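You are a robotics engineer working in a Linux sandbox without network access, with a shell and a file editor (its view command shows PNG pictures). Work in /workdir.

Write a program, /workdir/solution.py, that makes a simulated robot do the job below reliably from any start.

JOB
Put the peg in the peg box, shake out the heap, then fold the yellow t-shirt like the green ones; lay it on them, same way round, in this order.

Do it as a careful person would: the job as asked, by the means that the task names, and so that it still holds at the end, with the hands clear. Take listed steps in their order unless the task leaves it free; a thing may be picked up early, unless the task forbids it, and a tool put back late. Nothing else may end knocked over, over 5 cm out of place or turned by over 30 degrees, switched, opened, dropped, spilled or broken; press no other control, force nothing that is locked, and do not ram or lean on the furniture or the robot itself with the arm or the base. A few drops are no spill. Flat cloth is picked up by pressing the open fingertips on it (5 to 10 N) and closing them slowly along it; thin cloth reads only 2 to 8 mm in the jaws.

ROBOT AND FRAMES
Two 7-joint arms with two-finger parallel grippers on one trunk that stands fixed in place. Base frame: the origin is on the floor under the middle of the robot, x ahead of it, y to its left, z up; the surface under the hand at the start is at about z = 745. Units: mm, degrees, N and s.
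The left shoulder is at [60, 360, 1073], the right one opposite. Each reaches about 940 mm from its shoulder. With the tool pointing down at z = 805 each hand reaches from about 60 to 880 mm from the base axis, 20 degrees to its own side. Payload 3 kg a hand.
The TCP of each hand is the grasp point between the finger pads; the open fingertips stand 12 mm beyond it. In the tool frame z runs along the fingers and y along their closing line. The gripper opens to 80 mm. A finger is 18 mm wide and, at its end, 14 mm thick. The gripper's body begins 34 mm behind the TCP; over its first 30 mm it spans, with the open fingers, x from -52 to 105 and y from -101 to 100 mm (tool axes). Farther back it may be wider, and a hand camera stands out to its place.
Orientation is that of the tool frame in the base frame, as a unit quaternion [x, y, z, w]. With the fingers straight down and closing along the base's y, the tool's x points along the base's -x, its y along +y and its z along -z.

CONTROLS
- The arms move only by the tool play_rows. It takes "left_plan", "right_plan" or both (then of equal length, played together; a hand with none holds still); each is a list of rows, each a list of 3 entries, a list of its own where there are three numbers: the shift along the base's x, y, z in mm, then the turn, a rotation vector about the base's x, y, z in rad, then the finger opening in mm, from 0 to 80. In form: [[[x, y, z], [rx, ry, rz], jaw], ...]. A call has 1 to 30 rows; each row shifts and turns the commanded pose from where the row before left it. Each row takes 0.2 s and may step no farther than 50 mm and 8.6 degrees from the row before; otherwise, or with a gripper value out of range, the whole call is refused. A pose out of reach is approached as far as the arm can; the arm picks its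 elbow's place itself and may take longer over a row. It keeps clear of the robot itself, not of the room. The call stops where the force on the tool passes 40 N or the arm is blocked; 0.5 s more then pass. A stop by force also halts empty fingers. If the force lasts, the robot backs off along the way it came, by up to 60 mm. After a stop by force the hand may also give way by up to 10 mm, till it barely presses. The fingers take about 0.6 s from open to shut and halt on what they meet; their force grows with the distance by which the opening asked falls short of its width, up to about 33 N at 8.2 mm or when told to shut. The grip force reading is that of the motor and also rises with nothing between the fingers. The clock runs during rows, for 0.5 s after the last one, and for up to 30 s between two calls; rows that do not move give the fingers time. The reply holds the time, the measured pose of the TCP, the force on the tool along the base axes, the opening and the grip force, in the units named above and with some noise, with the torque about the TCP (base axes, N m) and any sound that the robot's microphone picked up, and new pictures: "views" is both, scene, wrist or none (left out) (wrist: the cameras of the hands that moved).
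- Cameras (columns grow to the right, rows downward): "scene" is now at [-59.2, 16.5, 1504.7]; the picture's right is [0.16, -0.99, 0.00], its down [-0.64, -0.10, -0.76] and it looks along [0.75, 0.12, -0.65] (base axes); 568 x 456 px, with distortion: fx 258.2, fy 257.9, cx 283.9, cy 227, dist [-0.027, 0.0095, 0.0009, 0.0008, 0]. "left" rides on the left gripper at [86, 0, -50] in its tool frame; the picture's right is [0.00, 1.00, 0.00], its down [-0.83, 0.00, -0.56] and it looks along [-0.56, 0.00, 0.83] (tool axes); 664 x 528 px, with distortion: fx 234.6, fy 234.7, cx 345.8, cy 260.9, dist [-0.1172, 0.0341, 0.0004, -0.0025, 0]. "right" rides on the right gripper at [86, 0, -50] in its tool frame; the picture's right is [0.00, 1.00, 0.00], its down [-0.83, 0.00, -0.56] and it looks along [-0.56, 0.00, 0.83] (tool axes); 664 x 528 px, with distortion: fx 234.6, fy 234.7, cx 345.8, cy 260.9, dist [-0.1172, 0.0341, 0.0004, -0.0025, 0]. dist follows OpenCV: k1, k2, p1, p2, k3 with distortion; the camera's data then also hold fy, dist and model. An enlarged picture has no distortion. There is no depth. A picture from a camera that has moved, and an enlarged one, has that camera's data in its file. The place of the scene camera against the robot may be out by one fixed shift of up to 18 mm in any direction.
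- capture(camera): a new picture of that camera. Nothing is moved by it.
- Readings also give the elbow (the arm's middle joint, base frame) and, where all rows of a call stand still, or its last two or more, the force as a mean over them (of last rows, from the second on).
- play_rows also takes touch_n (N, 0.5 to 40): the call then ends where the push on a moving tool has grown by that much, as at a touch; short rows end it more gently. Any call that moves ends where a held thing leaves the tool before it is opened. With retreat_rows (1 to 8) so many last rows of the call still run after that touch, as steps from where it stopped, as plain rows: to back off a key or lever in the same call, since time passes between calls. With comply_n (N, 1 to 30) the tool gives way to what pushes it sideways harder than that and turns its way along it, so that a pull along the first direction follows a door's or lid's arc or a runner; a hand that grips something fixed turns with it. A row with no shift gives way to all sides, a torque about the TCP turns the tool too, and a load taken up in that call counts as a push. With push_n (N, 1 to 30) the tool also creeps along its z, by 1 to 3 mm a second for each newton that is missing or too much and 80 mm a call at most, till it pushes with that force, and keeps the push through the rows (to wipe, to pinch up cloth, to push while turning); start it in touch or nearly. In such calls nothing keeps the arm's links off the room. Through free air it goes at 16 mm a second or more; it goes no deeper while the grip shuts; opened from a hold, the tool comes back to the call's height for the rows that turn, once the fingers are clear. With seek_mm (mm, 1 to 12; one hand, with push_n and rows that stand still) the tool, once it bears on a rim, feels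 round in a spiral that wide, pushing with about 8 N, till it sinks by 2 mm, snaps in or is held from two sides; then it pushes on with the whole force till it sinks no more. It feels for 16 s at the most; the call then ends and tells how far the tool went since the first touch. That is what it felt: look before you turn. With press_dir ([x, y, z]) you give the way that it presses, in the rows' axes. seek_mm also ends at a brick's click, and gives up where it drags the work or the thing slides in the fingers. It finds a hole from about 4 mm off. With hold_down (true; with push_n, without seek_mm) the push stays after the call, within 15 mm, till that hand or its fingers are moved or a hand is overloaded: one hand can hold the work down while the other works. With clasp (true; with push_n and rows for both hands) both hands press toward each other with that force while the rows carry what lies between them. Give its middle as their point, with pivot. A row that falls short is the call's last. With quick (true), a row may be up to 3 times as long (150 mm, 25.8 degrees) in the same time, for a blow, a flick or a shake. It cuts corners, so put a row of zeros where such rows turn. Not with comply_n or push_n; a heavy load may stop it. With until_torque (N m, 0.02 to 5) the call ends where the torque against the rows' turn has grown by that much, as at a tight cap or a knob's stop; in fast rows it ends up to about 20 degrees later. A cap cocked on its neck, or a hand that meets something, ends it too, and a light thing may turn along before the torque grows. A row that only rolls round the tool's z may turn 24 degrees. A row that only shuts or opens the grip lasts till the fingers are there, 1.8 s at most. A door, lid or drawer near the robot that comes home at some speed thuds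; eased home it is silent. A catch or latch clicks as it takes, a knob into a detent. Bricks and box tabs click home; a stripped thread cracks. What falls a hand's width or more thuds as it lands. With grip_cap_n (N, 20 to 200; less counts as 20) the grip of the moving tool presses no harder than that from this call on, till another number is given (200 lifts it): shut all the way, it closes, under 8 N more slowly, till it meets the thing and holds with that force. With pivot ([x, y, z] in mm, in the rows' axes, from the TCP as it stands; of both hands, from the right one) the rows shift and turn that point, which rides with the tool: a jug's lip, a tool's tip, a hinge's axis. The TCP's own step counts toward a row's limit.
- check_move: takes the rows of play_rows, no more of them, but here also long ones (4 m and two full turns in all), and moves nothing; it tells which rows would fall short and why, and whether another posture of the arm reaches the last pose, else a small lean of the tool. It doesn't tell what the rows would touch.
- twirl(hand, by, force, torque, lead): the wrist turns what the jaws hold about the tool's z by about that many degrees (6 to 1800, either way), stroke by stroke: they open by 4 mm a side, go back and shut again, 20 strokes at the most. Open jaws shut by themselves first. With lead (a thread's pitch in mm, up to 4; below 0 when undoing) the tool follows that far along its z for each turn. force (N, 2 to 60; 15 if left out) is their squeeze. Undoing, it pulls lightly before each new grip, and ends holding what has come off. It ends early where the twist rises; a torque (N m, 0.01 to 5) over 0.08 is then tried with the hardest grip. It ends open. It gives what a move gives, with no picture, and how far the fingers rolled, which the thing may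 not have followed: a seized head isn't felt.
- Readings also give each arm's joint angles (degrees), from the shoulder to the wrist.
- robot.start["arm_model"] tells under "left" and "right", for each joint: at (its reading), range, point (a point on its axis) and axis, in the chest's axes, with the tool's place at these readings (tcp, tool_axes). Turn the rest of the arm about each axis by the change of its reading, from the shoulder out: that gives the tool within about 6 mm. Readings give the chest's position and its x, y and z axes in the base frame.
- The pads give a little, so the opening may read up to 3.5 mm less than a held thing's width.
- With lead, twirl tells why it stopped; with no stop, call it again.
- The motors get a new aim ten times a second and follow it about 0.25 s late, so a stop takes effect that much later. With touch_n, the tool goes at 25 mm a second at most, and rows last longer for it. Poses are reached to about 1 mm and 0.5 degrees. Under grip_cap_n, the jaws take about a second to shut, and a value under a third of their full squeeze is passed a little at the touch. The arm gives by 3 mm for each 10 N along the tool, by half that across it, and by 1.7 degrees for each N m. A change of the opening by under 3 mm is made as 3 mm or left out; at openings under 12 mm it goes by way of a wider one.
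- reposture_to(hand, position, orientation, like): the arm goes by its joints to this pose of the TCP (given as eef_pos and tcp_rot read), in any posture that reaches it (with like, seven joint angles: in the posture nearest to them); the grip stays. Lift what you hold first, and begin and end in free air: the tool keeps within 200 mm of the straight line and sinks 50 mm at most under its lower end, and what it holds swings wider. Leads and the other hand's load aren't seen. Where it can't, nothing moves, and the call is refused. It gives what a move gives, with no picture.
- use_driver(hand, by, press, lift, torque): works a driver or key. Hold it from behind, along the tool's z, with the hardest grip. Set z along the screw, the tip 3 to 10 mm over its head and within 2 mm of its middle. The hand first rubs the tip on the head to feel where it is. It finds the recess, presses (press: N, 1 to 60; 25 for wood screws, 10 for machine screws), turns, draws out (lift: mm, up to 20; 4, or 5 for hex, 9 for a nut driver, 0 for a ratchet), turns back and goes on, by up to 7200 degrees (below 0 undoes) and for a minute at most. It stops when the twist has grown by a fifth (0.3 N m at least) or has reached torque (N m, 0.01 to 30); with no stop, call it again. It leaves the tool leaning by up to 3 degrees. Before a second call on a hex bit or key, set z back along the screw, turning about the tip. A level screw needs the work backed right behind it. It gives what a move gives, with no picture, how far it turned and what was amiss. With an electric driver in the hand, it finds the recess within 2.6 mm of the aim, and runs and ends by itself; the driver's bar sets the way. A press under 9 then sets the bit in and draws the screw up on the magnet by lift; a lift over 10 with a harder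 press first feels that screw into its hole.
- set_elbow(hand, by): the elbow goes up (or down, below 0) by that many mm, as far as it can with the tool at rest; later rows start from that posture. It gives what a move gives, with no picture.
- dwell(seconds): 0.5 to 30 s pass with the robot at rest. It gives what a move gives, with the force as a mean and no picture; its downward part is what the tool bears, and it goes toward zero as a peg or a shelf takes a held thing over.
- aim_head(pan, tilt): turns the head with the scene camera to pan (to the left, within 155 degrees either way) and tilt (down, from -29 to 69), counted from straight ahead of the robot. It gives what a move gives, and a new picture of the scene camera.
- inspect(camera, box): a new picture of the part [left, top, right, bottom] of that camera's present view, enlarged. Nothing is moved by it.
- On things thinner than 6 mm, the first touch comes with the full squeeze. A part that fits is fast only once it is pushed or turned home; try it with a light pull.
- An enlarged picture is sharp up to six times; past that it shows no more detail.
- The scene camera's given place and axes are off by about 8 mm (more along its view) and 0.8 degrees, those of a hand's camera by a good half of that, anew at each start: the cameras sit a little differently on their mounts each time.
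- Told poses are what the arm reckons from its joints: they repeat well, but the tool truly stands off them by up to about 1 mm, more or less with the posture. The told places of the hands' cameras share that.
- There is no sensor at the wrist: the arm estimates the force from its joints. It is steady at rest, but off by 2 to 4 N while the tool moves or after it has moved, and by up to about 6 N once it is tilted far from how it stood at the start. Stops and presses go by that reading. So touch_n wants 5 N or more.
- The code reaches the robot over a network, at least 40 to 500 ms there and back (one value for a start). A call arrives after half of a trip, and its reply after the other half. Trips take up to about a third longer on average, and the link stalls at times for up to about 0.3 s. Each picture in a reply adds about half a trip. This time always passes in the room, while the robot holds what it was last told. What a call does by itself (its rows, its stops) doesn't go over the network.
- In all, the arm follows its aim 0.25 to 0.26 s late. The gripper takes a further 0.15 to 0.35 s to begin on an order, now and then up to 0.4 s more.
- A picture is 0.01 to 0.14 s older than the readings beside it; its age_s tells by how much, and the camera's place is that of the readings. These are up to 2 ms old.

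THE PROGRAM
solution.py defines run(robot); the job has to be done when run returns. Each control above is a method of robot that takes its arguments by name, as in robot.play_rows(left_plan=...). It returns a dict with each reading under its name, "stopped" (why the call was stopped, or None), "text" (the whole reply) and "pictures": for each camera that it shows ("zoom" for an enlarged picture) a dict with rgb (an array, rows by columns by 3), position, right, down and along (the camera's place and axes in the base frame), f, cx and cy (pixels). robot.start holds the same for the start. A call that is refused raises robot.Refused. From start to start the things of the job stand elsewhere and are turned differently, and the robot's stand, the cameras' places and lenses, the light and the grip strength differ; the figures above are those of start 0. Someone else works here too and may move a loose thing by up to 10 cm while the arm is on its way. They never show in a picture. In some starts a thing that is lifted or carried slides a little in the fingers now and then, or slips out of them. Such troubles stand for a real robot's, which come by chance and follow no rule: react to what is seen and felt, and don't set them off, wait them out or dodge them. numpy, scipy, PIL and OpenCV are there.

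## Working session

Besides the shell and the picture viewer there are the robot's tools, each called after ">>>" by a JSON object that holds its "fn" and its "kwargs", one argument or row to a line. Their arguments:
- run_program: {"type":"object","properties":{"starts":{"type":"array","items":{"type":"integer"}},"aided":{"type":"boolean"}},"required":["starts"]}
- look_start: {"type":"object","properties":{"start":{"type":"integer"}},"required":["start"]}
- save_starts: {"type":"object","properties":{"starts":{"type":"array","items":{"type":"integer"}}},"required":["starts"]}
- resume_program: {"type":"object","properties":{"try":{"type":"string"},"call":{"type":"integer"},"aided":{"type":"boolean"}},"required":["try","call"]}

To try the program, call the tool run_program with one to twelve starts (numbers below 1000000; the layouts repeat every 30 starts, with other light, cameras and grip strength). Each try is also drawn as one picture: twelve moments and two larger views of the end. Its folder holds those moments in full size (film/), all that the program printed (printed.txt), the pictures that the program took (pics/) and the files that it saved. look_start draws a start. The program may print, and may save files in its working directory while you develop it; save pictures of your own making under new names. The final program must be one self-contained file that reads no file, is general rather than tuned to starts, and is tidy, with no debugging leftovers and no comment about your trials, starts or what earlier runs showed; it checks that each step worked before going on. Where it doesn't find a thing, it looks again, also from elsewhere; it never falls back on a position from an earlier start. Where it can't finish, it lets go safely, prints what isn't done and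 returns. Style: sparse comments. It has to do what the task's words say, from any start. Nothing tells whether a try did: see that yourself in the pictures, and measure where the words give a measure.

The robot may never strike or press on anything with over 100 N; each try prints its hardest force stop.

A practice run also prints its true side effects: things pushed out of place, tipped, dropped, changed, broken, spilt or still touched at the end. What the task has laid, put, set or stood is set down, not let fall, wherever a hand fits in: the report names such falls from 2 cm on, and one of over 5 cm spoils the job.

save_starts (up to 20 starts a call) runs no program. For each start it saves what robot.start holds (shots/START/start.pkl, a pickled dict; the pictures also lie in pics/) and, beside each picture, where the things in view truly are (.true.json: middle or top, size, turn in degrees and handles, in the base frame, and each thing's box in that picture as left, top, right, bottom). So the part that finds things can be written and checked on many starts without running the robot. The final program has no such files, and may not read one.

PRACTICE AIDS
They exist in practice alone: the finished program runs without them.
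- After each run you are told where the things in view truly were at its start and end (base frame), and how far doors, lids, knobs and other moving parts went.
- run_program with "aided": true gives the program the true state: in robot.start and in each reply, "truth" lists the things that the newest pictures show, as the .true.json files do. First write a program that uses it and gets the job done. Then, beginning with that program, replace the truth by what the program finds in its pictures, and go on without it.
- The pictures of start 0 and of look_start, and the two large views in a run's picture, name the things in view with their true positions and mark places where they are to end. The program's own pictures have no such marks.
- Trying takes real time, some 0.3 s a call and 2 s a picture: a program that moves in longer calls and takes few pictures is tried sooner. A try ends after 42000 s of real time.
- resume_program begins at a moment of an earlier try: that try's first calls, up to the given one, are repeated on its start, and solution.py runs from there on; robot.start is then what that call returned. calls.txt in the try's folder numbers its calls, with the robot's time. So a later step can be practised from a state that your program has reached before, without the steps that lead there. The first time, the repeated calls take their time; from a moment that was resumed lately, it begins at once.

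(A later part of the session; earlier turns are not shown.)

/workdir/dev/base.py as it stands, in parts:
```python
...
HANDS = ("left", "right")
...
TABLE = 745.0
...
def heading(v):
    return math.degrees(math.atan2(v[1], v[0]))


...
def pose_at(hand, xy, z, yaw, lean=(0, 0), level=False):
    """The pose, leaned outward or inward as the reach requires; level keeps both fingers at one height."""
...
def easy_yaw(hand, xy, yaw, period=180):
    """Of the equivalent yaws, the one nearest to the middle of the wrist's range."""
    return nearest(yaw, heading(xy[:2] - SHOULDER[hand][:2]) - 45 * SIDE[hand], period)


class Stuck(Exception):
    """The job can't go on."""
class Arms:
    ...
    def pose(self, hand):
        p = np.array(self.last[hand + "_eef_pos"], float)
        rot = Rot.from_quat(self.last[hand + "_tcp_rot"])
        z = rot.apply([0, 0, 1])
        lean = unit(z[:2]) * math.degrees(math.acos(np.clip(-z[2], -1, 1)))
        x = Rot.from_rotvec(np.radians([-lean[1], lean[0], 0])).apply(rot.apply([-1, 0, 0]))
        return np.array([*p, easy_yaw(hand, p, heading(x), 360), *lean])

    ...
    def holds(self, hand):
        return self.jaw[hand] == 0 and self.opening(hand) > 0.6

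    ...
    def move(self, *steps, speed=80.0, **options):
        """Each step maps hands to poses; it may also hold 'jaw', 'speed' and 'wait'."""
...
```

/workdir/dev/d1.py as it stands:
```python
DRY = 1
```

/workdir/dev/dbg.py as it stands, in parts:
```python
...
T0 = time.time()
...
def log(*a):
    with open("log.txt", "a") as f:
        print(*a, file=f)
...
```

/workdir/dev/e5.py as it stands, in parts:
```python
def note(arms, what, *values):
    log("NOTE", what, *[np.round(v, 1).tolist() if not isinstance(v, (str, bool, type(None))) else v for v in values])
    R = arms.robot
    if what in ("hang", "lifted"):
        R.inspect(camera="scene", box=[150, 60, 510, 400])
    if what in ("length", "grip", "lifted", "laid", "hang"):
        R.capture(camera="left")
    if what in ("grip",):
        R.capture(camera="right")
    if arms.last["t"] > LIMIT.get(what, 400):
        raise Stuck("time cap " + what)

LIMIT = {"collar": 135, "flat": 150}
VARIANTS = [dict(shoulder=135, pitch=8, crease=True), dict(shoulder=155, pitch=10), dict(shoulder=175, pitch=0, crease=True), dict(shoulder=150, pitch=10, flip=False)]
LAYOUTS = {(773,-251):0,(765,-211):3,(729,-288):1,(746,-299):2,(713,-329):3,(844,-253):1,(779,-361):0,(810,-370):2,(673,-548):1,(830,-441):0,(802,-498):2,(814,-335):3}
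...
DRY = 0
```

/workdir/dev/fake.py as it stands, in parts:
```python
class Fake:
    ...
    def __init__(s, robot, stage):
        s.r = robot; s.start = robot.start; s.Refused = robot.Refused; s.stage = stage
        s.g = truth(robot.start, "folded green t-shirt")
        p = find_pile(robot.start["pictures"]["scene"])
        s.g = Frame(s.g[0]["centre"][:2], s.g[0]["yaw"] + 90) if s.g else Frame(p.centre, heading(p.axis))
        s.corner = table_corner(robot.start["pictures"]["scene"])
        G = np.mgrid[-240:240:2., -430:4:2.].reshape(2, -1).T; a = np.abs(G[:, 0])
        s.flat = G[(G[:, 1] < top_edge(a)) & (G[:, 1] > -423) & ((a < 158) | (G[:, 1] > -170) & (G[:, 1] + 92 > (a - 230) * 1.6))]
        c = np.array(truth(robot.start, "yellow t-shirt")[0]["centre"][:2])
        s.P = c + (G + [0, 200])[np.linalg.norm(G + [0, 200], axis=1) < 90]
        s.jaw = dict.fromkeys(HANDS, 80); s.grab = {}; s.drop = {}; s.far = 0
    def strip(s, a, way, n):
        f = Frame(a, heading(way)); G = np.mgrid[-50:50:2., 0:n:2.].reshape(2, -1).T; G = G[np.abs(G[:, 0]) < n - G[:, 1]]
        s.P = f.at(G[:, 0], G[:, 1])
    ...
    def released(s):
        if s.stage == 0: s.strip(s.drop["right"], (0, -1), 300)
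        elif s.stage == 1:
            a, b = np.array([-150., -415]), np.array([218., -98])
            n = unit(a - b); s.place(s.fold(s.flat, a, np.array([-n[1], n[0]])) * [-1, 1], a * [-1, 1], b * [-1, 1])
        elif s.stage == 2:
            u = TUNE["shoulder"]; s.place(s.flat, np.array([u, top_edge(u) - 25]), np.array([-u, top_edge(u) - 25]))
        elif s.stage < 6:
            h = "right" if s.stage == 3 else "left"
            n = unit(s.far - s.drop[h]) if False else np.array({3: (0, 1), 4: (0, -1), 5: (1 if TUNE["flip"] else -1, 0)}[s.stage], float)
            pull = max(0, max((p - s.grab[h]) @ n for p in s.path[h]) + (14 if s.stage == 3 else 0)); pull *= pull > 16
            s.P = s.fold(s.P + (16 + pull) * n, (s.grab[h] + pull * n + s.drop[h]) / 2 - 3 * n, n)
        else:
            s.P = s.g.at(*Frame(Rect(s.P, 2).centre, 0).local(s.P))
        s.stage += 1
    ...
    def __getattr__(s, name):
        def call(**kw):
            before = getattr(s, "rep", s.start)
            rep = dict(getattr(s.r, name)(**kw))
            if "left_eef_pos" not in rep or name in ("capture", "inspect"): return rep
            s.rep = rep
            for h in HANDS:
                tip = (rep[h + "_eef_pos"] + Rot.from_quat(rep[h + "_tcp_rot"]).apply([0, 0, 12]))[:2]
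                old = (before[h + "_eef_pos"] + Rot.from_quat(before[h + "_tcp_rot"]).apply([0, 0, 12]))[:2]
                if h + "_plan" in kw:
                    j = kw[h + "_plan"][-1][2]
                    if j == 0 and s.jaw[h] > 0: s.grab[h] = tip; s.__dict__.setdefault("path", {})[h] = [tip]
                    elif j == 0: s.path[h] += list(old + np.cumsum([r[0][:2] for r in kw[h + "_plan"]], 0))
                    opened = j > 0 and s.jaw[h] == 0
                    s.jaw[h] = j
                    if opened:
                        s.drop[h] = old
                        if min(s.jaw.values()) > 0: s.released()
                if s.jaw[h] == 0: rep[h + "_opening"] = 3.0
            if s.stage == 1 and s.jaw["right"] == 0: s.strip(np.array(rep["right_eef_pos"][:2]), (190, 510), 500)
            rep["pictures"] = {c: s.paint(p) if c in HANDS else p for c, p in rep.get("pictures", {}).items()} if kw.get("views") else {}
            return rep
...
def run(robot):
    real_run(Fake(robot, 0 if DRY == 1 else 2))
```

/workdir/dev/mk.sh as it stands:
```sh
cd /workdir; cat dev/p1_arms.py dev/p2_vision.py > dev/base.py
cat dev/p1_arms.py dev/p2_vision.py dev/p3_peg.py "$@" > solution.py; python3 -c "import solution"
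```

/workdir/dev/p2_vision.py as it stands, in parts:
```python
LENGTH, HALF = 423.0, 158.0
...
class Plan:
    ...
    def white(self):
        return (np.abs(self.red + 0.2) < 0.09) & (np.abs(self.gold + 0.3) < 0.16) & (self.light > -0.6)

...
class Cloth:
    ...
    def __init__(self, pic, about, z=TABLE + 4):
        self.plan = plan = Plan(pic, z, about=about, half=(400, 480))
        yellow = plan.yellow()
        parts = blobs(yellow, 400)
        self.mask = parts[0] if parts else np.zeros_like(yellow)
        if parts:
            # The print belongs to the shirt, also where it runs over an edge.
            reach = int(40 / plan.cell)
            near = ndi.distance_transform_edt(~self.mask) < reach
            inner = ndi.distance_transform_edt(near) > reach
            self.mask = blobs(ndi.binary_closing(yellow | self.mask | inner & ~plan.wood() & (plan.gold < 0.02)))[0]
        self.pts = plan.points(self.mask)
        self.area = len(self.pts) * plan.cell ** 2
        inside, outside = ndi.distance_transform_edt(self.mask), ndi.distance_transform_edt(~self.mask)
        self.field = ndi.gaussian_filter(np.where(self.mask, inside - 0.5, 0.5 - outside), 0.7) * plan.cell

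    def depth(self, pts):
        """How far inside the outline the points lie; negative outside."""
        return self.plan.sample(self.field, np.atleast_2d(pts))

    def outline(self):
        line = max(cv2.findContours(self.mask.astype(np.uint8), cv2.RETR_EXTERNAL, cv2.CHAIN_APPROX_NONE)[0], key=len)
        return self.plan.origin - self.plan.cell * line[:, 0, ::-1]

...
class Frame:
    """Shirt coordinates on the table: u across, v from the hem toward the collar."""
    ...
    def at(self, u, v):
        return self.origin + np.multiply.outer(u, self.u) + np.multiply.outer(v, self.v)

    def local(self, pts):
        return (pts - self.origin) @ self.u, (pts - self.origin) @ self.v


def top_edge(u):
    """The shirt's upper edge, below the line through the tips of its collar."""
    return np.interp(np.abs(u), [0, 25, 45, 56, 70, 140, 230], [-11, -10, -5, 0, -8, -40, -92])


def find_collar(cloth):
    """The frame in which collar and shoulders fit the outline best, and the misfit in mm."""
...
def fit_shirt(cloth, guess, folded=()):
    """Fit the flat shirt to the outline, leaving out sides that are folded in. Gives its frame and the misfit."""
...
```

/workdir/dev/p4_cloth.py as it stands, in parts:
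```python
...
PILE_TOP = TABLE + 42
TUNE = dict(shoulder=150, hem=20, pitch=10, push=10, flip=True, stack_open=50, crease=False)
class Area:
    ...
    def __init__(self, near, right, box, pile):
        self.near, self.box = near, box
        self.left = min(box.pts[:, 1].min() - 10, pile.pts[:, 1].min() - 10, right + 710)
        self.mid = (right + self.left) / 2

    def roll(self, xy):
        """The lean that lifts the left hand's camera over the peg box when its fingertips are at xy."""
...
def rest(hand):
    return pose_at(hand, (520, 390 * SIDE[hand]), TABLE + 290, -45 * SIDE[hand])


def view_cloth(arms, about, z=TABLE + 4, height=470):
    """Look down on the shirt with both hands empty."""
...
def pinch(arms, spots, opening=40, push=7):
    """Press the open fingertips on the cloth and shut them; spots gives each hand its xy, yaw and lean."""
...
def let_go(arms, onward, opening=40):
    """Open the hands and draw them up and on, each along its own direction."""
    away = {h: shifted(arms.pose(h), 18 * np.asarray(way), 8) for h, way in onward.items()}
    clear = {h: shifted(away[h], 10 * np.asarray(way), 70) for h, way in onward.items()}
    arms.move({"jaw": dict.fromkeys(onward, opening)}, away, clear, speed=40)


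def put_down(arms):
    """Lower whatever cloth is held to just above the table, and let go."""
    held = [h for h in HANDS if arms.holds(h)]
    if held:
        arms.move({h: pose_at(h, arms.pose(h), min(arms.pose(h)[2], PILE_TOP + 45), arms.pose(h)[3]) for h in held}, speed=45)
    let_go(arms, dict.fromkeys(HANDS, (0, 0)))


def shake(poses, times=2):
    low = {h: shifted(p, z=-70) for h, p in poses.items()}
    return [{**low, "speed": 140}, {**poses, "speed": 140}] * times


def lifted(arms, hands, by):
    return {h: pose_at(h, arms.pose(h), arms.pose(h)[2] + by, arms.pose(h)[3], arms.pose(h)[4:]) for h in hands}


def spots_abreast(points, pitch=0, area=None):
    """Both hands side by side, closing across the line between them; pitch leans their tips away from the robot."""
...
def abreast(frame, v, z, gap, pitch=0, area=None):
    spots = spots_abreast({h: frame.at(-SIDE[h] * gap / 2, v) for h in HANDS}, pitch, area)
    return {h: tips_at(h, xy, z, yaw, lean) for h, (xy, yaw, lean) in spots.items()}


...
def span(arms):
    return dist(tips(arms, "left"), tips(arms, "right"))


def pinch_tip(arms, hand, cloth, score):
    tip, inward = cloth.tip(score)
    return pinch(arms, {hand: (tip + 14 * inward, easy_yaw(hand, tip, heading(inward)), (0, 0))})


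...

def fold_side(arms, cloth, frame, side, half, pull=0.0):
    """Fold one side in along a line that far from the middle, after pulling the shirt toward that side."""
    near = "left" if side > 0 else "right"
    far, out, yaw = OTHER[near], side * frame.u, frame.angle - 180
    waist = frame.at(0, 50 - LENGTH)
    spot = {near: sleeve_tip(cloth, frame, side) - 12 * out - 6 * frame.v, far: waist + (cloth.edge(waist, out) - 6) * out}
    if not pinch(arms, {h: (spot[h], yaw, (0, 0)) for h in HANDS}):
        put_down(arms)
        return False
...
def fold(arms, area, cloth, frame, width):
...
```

View /workdir/out/c.png

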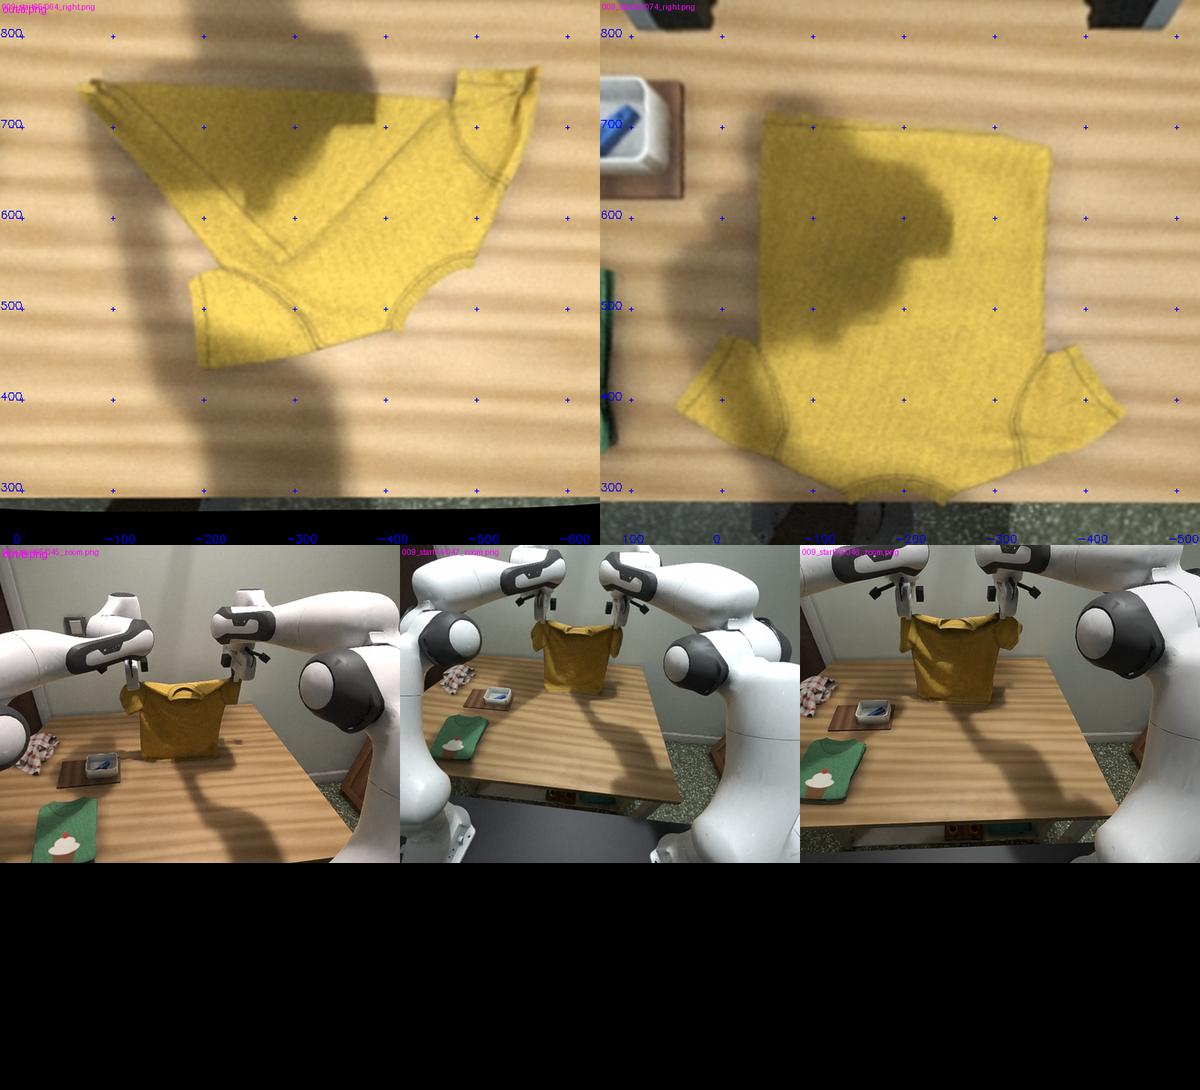

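```bash
cd /workdir; python3 - <<'E'
def rep(a,b):
    global s
    assert s.count(a)>=1,a
    s=s.replace(a,b)
p='dev/p2_vision.py'; s=open(p).read()
rep("[0, 25, 45, 56, 70, 140, 230], [-11, -10, -5, 0, -8, -40, -92]","[0, 25, 42, 53, 70, 140, 250], [-12, -9, -3, 0, -9, -40, -97]")
rep("""        self.field =""","""        self.printed = (ndi.binary_erosion(self.mask, iterations=8) & plan.white()).sum() * plan.cell ** 2 > 600
        self.field =""")
rep("    return pose\ndef mount_error","    return pose\n\n\ndef mount_error")
open(p,'w').write(s)
p='dev/p4_cloth.py'; s=open(p).read()
rep("""        self.near, self.box = near, box
        self.left = min(box.pts[:, 1].min() - 10, pile.pts[:, 1].min() - 10, right + 710)
""","""        self.near, self.box, self.pile = near, box, pile
        self.left = min(box.pts[:, 1].min() - 10, pile.pts[:, 1].min() - 10, right + 710)
""")
i=s.index('def pinch_tip'); j=s.index('def fold_side')
s=s[:i]+'''def tip_spot(hand, cloth, score):
    tip, inward = cloth.tip(score)
    return tip + 14 * inward, easy_yaw(hand, tip, heading(inward)), (0, 0)


def trail(arms, start, end, height):
    """Shake what the right hand holds, then trail it over the table so that its lowest tip lies last."""
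    top = {"right": pose_at("right", start, TABLE + height, 80)}
    arms.move(lifted(arms, ["right"], 150), top, *shake(top), {"right": pose_at("right", end, TABLE + 40, 80), "speed": 65})
    held = arms.arrived and arms.holds("right")
    put_down(arms)
    return held


def grab_heap(arms, cloth):
    top = cloth.pts[np.argmax(cloth.depth(cloth.pts) - cloth.away(cloth.pts.mean(0)))]
    for z in (70, 45):
        over = {"right": pose_at("right", top, TABLE + 155, 45), "jaw": {"right": 50}}
        arms.move(over, {"right": pose_at("right", top, TABLE + z, 45), "speed": 40}, {"jaw": {"right": 0}})
        if arms.holds("right"):
            return True
    return pinch(arms, {"right": (top, 45, (0, 0))})


def open_heap(arms, area, heap):
    """Take the heap by its top and shake it out. Gives its outline and where it was let go."""
    end = np.array([610, area.mid + 210])
    cloth = view_cloth(arms, heap, TABLE + 25, 380)
    for _ in range(4):
        shaken = grab_heap(arms, cloth) and trail(arms, (630, area.mid - 190), end, 470)
        cloth = view_cloth(arms, area.middle, TABLE + (4 if shaken else 25))
        if shaken:
            return cloth, end
    raise Stuck("the heap can't be picked up")


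def draw_out(arms, area, cloth, score):
    """Hang the cloth from a tip and lay it out lengthwise. Gives its outline and scores for its left and right end."""
    start, end = np.array([700, area.mid - 290]), np.array([440, area.mid + 280])
    if not (pinch(arms, {"right": tip_spot("right", cloth, score)}) and trail(arms, start, end, 535)):
        put_down(arms)
        return view_cloth(arms, area.middle), None
    cloth = view_cloth(arms, area.middle)
    return cloth, {"left": cloth.away(start), "right": cloth.away(end)}


def spread(arms, area, cloth, ends):
    """Take two far tips, shake the cloth and lay it down between them."""
    if pinch(arms, {h: tip_spot(h, cloth, ends[h]) for h in HANDS}):
        frame, gap = Frame((0, area.mid), 0), span(arms)
        x = max(400, area.near + 60)
        high = abreast(frame, x, TABLE + 385, gap)
        arms.move(lifted(arms, HANDS, 90), high, *shake(high, 3), abreast(frame, x, TABLE + 305, gap),
                  {**abreast(frame, x + 330, TABLE + 20, gap), "speed": 60})
    put_down(arms, (1, 0))
    return view_cloth(arms, area.middle)


def lay_flat(arms, area, collar):
    """Take the shirt by its shoulders, shake it and lay it down, collar toward the robot. Gives its likely frame."""
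    u = TUNE["shoulder"]
    right, left = sorted((collar.at(s * u, top_edge(u) - 8) for s in (1, -1)), key=lambda p: p[1])
    if left[1] - right[1] < u or not pinch(arms, spots_abreast({"left": left, "right": right}, 0, area)):
        put_down(arms)
        return None
    y = min(0, area.left - 215, area.pile.pts[:, 1].min() - 280)
    x = max(area.near + 75, np.clip(380 + 0.7 * y, 325, 380))
    frame, gap, drop = Frame((x, y), 0), span(arms), LENGTH + top_edge(u) - 10
    high = abreast(frame, drop - 40, TABLE + drop + 100, gap)
    arms.move(lifted(arms, HANDS, 150), high, *shake(high, 3))
    arms.move(abreast(frame, min(drop + 95, 850 - x), TABLE + drop + 45, gap), {"wait": 1}, abreast(frame, 50, TABLE + 28, gap),
              {**abreast(frame, 0, TABLE + 8, gap), "speed": 30}, speed=48)
    held = arms.arrived and all(arms.holds(h) for h in HANDS)
    put_down(arms, (-1, 0))
    return Frame(frame.at(0, drop - LENGTH), 180) if held else None


def sleeve_tip(cloth, frame, side):
    u, v = frame.local(cloth.pts)
    return cloth.tip(side * u + 0.3 * v)[0]


def shake_out(arms, area, heap):
    """End with the shirt flat and face down. Gives its outline and its frame."""
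    cloth, end = open_heap(arms, area, heap)
    cloth, ends = draw_out(arms, area, cloth, cloth.away(end))
    fresh = True
    for _ in range(12):
        if ends:
            cloth, ends = spread(arms, area, cloth, ends), None
        collar, misfit = find_collar(cloth)
        note(arms, "collar", collar.origin, collar.angle, misfit, cloth.area, cloth.printed)
        x, y = cloth.pts.T
        if misfit > 3.3 and fresh and cloth.area > 70000:
            # It hung by both sleeves: take one of them and the far corner of the hem.
            ends, fresh = {"left": y + 0.3 * x, "right": -y - x}, False
        elif misfit > 3.3 or cloth.printed:
            # Bringing its right end to the left turns it over.
            (cloth, ends), fresh = draw_out(arms, area, cloth, y if misfit > 3.3 else -y), True
        else:
            guess = lay_flat(arms, area, collar)
            cloth = view_cloth(arms, guess.at(0, -LENGTH / 2) if guess else area.middle)
            if guess:
                frame, misfit = fit_shirt(cloth, guess)
                sleeves = [abs(frame.local(sleeve_tip(cloth, frame, s))[0]) for s in (1, -1)]
                note(arms, "flat", frame.origin, frame.angle, misfit, sleeves, cloth.area, cloth.printed)
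                if misfit < 10 and min(sleeves) > HALF + 50 and not cloth.printed:
                    return cloth, frame
    raise Stuck("the t-shirt won't lie flat")


'''+s[j:]
rep("""        self.mid = (right + self.left) / 2
""","""        self.mid = (right + self.left) / 2
        self.middle = np.array([590, self.mid])
""")
i=s.index('def put_down'); j=s.index('def shake(')
s=s[:i]+'''def put_down(arms, onward=(0, 0)):
    """Lower whatever cloth is still held high, and let go."""
    high = [h for h in HANDS if arms.holds(h) and arms.pose(h)[2] > PILE_TOP + 50]
    if high:
        arms.move({h: pose_at(h, arms.pose(h), PILE_TOP + 45, arms.pose(h)[3]) for h in high}, speed=45)
    busy = [h for h in HANDS if arms.jaw[h] == 0 or arms.pose(h)[2] < TABLE + 60]
    if busy:
        let_go(arms, dict.fromkeys(busy, onward))


'''+s[j:]
open(p,'w').write(s)
p='dev/p2_vision.py'; s=open(p).read()
rep('''    def outline(self):''','''    def away(self, xy):
        return np.linalg.norm(self.pts - xy, axis=1)

    def outline(self):''')
open(p,'w').write(s)
p='dev/e5.py'; s=open(p).read()
rep('VARIANTS = [dict(shoulder=135, pitch=8, crease=True), dict(shoulder=155, pitch=10), dict(shoulder=175, pitch=0, crease=True), dict(shoulder=150, pitch=10, flip=False)]',
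    'VARIANTS = [dict(shoulder=165, pitch=6, crease=True), dict(shoulder=165, pitch=10), dict(shoulder=155, pitch=6, crease=True, flip=False), dict(shoulder=155, pitch=10, flip=False)]')
rep('if arms.last["t"] > LIMIT.get(what, 400):','if arms.last["t"] > LIMIT.get(what, 400) or time.time() - T0 > 5400:')
rep('"collar": 135, "flat": 150','"collar": 125, "flat": 145')
open(p,'w').write(s)
p='dev/fake.py'; s=open(p).read()
rep('''        if s.stage == 0: s.strip(s.drop["right"], (0, -1), 300)''','''        if s.stage == -1: s.strip(s.drop["right"], (0, -1), 300)
        elif s.stage == 0: s.strip(s.drop["right"], (260, -570), 500)''')
rep('''s.fold(s.flat, a, np.array([-n[1], n[0]])) * [-1, 1], a * [-1, 1], b * [-1, 1])''','''s.fold(s.flat, a, np.array([-n[1], n[0]])), b, a)''')
rep('''            if s.stage == 1 and s.jaw["right"] == 0: s.strip(np.array(rep["right_eef_pos"][:2]), (190, 510), 500)\n''','')
rep("0 if DRY == 1 else 2","-1 if DRY == 1 else 2")
rep("-240:240:2.","-260:260:2."); rep("G[:, 1] + 92 > (a - 230) * 1.6","G[:, 1] + 97 > (a - 250) * 1.6")
open(p,'w').write(s)
E
sh dev/mk.sh dev/p4_cloth.py dev/dbg.py dev/e5.py dev/fake.py dev/d1.py; cd out; for k in 0 14 1 27 5 9; do rm -f log.txt; python3 ../dev/mock.py $k; grep -A1 REACH log.txt | cut -c1-150 | grep -v "^--" | head -8; done; sh ../dev/lg.sh log.txt | sed 's/q=\[[^]]*\]//g' | cut -c1-140 | head -34; cd ..; sh dev/mk.sh dev/p4_cloth.py dev/dbg.py dev/e5.py; tail -1 solution.py
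```

```text
T0 1798735511.4252424
TUNE {'shoulder': 165, 'hem': 20, 'pitch': 10, 'push': 10, 'flip': True, 'stack_open': 50, 'crease': False}
#1 +1 t=1.6 [view_pile/look] V rows=4 | l [472 145 1072] o=79.9  | r [520 -390 1035] o=79.9 
AREA 232.0 -6.0 -357.0 [653 -549] PILE [407 143] -2.121101379394531 218.44419860839844 183.43116760253906
#2 +1 t=3.6 [shake_out/open_heap/view_cloth/look] V rows=6 | l [520 390 1035] o=80.0  | r [715 -547 1052] o=80.0 
#3 +1 t=6.0 [shake_out/open_heap/grab_heap] rows=8 | r [672 -549 815] o=3.0 
#4 +1 t=10.8 [shake_out/open_heap/trail] rows=20 | r [610 -147 785] o=3.0 
#5 +1 t=12.4 [open_heap/trail/put_down/let_go] rows=4 | r [610 -147 863] o=40.0 
#6 +2 t=14.8 [shake_out/open_heap/view_cloth/look] V rows=8 | l [520 390 1035] o=80.0  | r [658 -357 1142] o=80.0 
#7 +2 t=17.6 [shake_out/draw_out/pinch] rows=10 | r [609 -430 769] o=40.0 
#8 +2 t=19.4 [shake_out/draw_out/pinch] push_n=7 rows=5 | r [609 -430 762] o=3.0 
#9 +2 t=25.2 [shake_out/draw_out/trail] rows=25 | r [440 -77 785] o=3.0 
#10 +2 t=26.8 [draw_out/trail/put_down/let_go] rows=4 | r [440 -77 863] o=40.0 
#11 +2 t=29.2 [shake_out/draw_out/view_cloth/look] V rows=8 | l [520 390 1035] o=80.0  | r [658 -357 1142] o=80.0 
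#12 +2 t=32.2 [shake_out/spread/pinch] rows=11 | l [450 -86 769] o=40.0  | r [640 -517 769] o=40.0 
#13 +2 t=34.0 [shake_out/spread/pinch] push_n=7 rows=5 | l [450 -86 762] o=3.0  | r [640 -517 762] o=3.0 
#14 +2 t=39.2 [shake_out/spread] rows=22 | l [728 -120 781] o=3.0  | r [730 -592 777] o=3.0 
#15 +2 t=40.8 [shake_out/spread/put_down/let_go] rows=4 | l [756 -120 859] o=40.0  | r [758 -592 855] o=40.0 
#16 +2 t=43.6 [shake_out/spread/view_cloth/look] V rows=10 | l [520 390 1035] o=80.0  | r [658 -357 1142] o=80.0 
DRY = 0
Traceback (most recent call last):
    return bound(*args, **kwds)
numpy._core._exceptions._UFuncOutputCastingError: Cannot cast ufunc 'multiply' output from dtype('float64') to dtype('bool') with casting rule 'same_kind'

During handling of the above exception, another exception occurred:

Traceback (most recent call last):
  File "/workdir/out/../dev/mock.py", line 36, in <module>
    m=Mock(int(k),M); M.run(m); print('END',k,m.s['t'])
                      ~~~~~^^^
  File "/workdir/solution.py", line 1026, in run
    real_run(Fake(robot, -1 if DRY == 1 else 2))
    ~~~~~~~~^^^^^^^^^^^^^^^^^^^^^^^^^^^^^^^^^^^^
  File "/workdir/solution.py", line 924, in run
    cloth, frame = shake_out(A, area, heap) if DRY != 2 else dry_start(A, area)
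                   ~~~~~~~~~^^^^^^^^^^^^^^^
  File "/workdir/solution.py", line 715, in shake_out
    note(arms, "collar", collar.origin, collar.angle, misfit, cloth.area, cloth.printed)
    ~~~~^^^^^^^^^^^^^^^^^^^^^^^^^^^^^^^^^^^^^^^^^^^^^^^^^^^^^^^^^^^^^^^^^^^^^^^^^^^^^^^^
  File "/workdir/solution.py", line 894, in note
    log("NOTE", what, *[np.round(v, 1).tolist() if not isinstance(v, (str, bool, type(None))) else v for v in values])
                        ~~~~~~~~^^^^^^
numpy._core._exceptions._UFuncOutputCastingError: Cannot cast ufunc 'multiply' output from dtype('float64') to dtype('bool') with casting rule 'same_kind'
Traceback (most recent call last):
numpy._core._exceptions._UFuncOutputCastingError: Cannot cast ufunc 'multiply' output from dtype('float64') to dtype('bool') with casting rule 'same_kind'

During handling of the above exception, another exception occurred:

Traceback (most recent call last):
  File "/workdir/out/../dev/mock.py", line 36, in <module>
    m=Mock(int(k),M); M.run(m); print('END',k,m.s['t'])
                      ~~~~~^^^
  File "/workdir/solution.py", line 1026, in run
    real_run(Fake(robot, -1 if DRY == 1 else 2))
    ~~~~~~~~^^^^^^^^^^^^^^^^^^^^^^^^^^^^^^^^^^^^
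  File "/workdir/solution.py", line 924, in run
    cloth, frame = shake_out(A, area, heap) if DRY != 2 else dry_start(A, area)
                   ~~~~~~~~~^^^^^^^^^^^^^^^
  File "/workdir/solution.py", line 715, in shake_out
    note(arms, "collar", collar.origin, collar.angle, misfit, cloth.area, cloth.printed)
    ~~~~^^^^^^^^^^^^^^^^^^^^^^^^^^^^^^^^^^^^^^^^^^^^^^^^^^^^^^^^^^^^^^^^^^^^^^^^^^^^^^^^
  File "/workdir/solution.py", line 894, in note
    log("NOTE", what, *[np.round(v, 1).tolist() if not isinstance(v, (str, bool, type(None))) else v for v in values])
                        ~~~~~~~~^^^^^^
numpy._core._exceptions._UFuncOutputCastingError: Cannot cast ufunc 'multiply' output from dtype('float64') to dtype('bool') with casting rule 'same_kind'
Traceback (most recent call last):
numpy._core._exceptions._UFuncOutputCastingError: Cannot cast ufunc 'multiply' output from dtype('float64') to dtype('bool') with casting rule 'same_kind'

During handling of the above exception, another exception occurred:

Traceback (most recent call last):
  File "/workdir/out/../dev/mock.py", line 36, in <module>
    m=Mock(int(k),M); M.run(m); print('END',k,m.s['t'])
                      ~~~~~^^^
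  File "/workdir/solution.py", line 1026, in run
    real_run(Fake(robot, -1 if DRY == 1 else 2))
    ~~~~~~~~^^^^^^^^^^^^^^^^^^^^^^^^^^^^^^^^^^^^
  File "/workdir/solution.py", line 924, in run
    cloth, frame = shake_out(A, area, heap) if DRY != 2 else dry_start(A, area)
                   ~~~~~~~~~^^^^^^^^^^^^^^^
  File "/workdir/solution.py", line 715, in shake_out
    note(arms, "collar", collar.origin, collar.angle, misfit, cloth.area, cloth.printed)
    ~~~~^^^^^^^^^^^^^^^^^^^^^^^^^^^^^^^^^^^^^^^^^^^^^^^^^^^^^^^^^^^^^^^^^^^^^^^^^^^^^^^^
  File "/workdir/solution.py", line 894, in note
    log("NOTE", what, *[np.round(v, 1).tolist() if not isinstance(v, (str, bool, type(None))) else v for v in values])
                        ~~~~~~~~^^^^^^
numpy._core._exceptions._UFuncOutputCastingError: Cannot cast ufunc 'multiply' output from dtype('float64') to dtype('bool') with casting rule 'same_kind'
Traceback (most recent call last):
numpy._core._exceptions._UFuncOutputCastingError: Cannot cast ufunc 'multiply' output from dtype('float64') to dtype('bool') with casting rule 'same_kind'

During handling of the above exception, another exception occurred:

Traceback (most recent call last):
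  File "/workdir/out/../dev/mock.py", line 36, in <module>
    m=Mock(int(k),M); M.run(m); print('END',k,m.s['t'])
                      ~~~~~^^^
  File "/workdir/solution.py", line 1026, in run
    real_run(Fake(robot, -1 if DRY == 1 else 2))
    ~~~~~~~~^^^^^^^^^^^^^^^^^^^^^^^^^^^^^^^^^^^^
  File "/workdir/solution.py", line 924, in run
    cloth, frame = shake_out(A, area, heap) if DRY != 2 else dry_start(A, area)
                   ~~~~~~~~~^^^^^^^^^^^^^^^
  File "/workdir/solution.py", line 715, in shake_out
    note(arms, "collar", collar.origin, collar.angle, misfit, cloth.area, cloth.printed)
    ~~~~^^^^^^^^^^^^^^^^^^^^^^^^^^^^^^^^^^^^^^^^^^^^^^^^^^^^^^^^^^^^^^^^^^^^^^^^^^^^^^^^
  File "/workdir/solution.py", line 894, in note
    log("NOTE", what, *[np.round(v, 1).tolist() if not isinstance(v, (str, bool, type(None))) else v for v in values])
                        ~~~~~~~~^^^^^^
numpy._core._exceptions._UFuncOutputCastingError: Cannot cast ufunc 'multiply' output from dtype('float64') to dtype('bool') with casting rule 'same_kind'
Traceback (most recent call last):
numpy._core._exceptions._UFuncOutputCastingError: Cannot cast ufunc 'multiply' output from dtype('float64') to dtype('bool') with casting rule 'same_kind'

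During handling of the above exception, another exception occurred:

Traceback (most recent call last):
  File "/workdir/out/../dev/mock.py", line 36, in <module>
    m=Mock(int(k),M); M.run(m); print('END',k,m.s['t'])
                      ~~~~~^^^
  File "/workdir/solution.py", line 1026, in run
    real_run(Fake(robot, -1 if DRY == 1 else 2))
    ~~~~~~~~^^^^^^^^^^^^^^^^^^^^^^^^^^^^^^^^^^^^
  File "/workdir/solution.py", line 924, in run
    cloth, frame = shake_out(A, area, heap) if DRY != 2 else dry_start(A, area)
                   ~~~~~~~~~^^^^^^^^^^^^^^^
  File "/workdir/solution.py", line 715, in shake_out
    note(arms, "collar", collar.origin, collar.angle, misfit, cloth.area, cloth.printed)
    ~~~~^^^^^^^^^^^^^^^^^^^^^^^^^^^^^^^^^^^^^^^^^^^^^^^^^^^^^^^^^^^^^^^^^^^^^^^^^^^^^^^^
  File "/workdir/solution.py", line 894, in note
    log("NOTE", what, *[np.round(v, 1).tolist() if not isinstance(v, (str, bool, type(None))) else v for v in values])
                        ~~~~~~~~^^^^^^
numpy._core._exceptions._UFuncOutputCastingError: Cannot cast ufunc 'multiply' output from dtype('float64') to dtype('bool') with casting rule 'same_kind'
Traceback (most recent call last):
numpy._core._exceptions._UFuncOutputCastingError: Cannot cast ufunc 'multiply' output from dtype('float64') to dtype('bool') with casting rule 'same_kind'

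During handling of the above exception, another exception occurred:

Traceback (most recent call last):
  File "/workdir/out/../dev/mock.py", line 36, in <module>
    m=Mock(int(k),M); M.run(m); print('END',k,m.s['t'])
                      ~~~~~^^^
  File "/workdir/solution.py", line 1026, in run
    real_run(Fake(robot, -1 if DRY == 1 else 2))
    ~~~~~~~~^^^^^^^^^^^^^^^^^^^^^^^^^^^^^^^^^^^^
  File "/workdir/solution.py", line 924, in run
    cloth, frame = shake_out(A, area, heap) if DRY != 2 else dry_start(A, area)
                   ~~~~~~~~~^^^^^^^^^^^^^^^
  File "/workdir/solution.py", line 715, in shake_out
    note(arms, "collar", collar.origin, collar.angle, misfit, cloth.area, cloth.printed)
    ~~~~^^^^^^^^^^^^^^^^^^^^^^^^^^^^^^^^^^^^^^^^^^^^^^^^^^^^^^^^^^^^^^^^^^^^^^^^^^^^^^^^
  File "/workdir/solution.py", line 894, in note
    log("NOTE", what, *[np.round(v, 1).tolist() if not isinstance(v, (str, bool, type(None))) else v for v in values])
                        ~~~~~~~~^^^^^^
numpy._core._exceptions._UFuncOutputCastingError: Cannot cast ufunc 'multiply' output from dtype('float64') to dtype('bool') with casting rule 'same_kind'
```

```bash
cd /workdir; sed -i 's/isinstance(v, (str, bool, type(None)))/isinstance(v, (str, bool, np.bool_, type(None)))/' dev/e5.py; cat > dev/mock.sh <<'E'
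cd /workdir; sh dev/mk.sh dev/p4_cloth.py dev/dbg.py dev/e5.py dev/fake.py dev/d1.py; cd out; for k in "$@"; do rm -f log.txt; python3 ../dev/mock.py $k 2>&1 | tail -7; grep -A1 REACH log.txt | cut -c1-110 | grep -v "^--" | head -6; done; cd ..; sh dev/mk.sh dev/p4_cloth.py dev/dbg.py dev/e5.py; tail -1 solution.py; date
E
sh dev/mock.sh 0 14 1 27 5 9;  sh dev/lg.sh out/log.txt | grep NOTE | cut -c1-170
```

```text
END 0 128.6
   REACH right [542. 405. 826.] 713
#53 +3 t=122.6 [stack/let_go]   rows=4 | l [534. 557. 893.] o=50.0 F=[0. 0. 0.] q=[4, 0, 0, 112, 0, 67, 4] | r
END 14 127.2
END 1 125.8
END 27 126.4
END 5 126.8
END 9 128.6
DRY = 0
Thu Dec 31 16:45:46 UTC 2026
NOTE collar [513.4, -214.5] -220.8 0.6 96392.0 False
NOTE flat [247.5, -230.5] 180.0 0.5 [248.4, 246.4] 142284.0 False
NOTE side
NOTE sleeve
NOTE folded 1 True 80.7 [248.1, -133.0] 180.0 0.9 [[94.0, 94.0, 94.0, 94.0, 94.0], [161.0, 231.0, 159.0, 157.0, 159.0]]
NOTE side
NOTE sleeve
NOTE folded -1 True 0 [247.5, -149.8] 180.0 0.4 [[95.0, 95.0, 95.0, 95.0, 95.0], [94.0, 96.0, 96.0, 95.0, 96.0]]
NOTE length
NOTE packet [490.0, -149.8] 0.0 188.0 218.0 1.0
NOTE grip
NOTE lifted
NOTE laid
```

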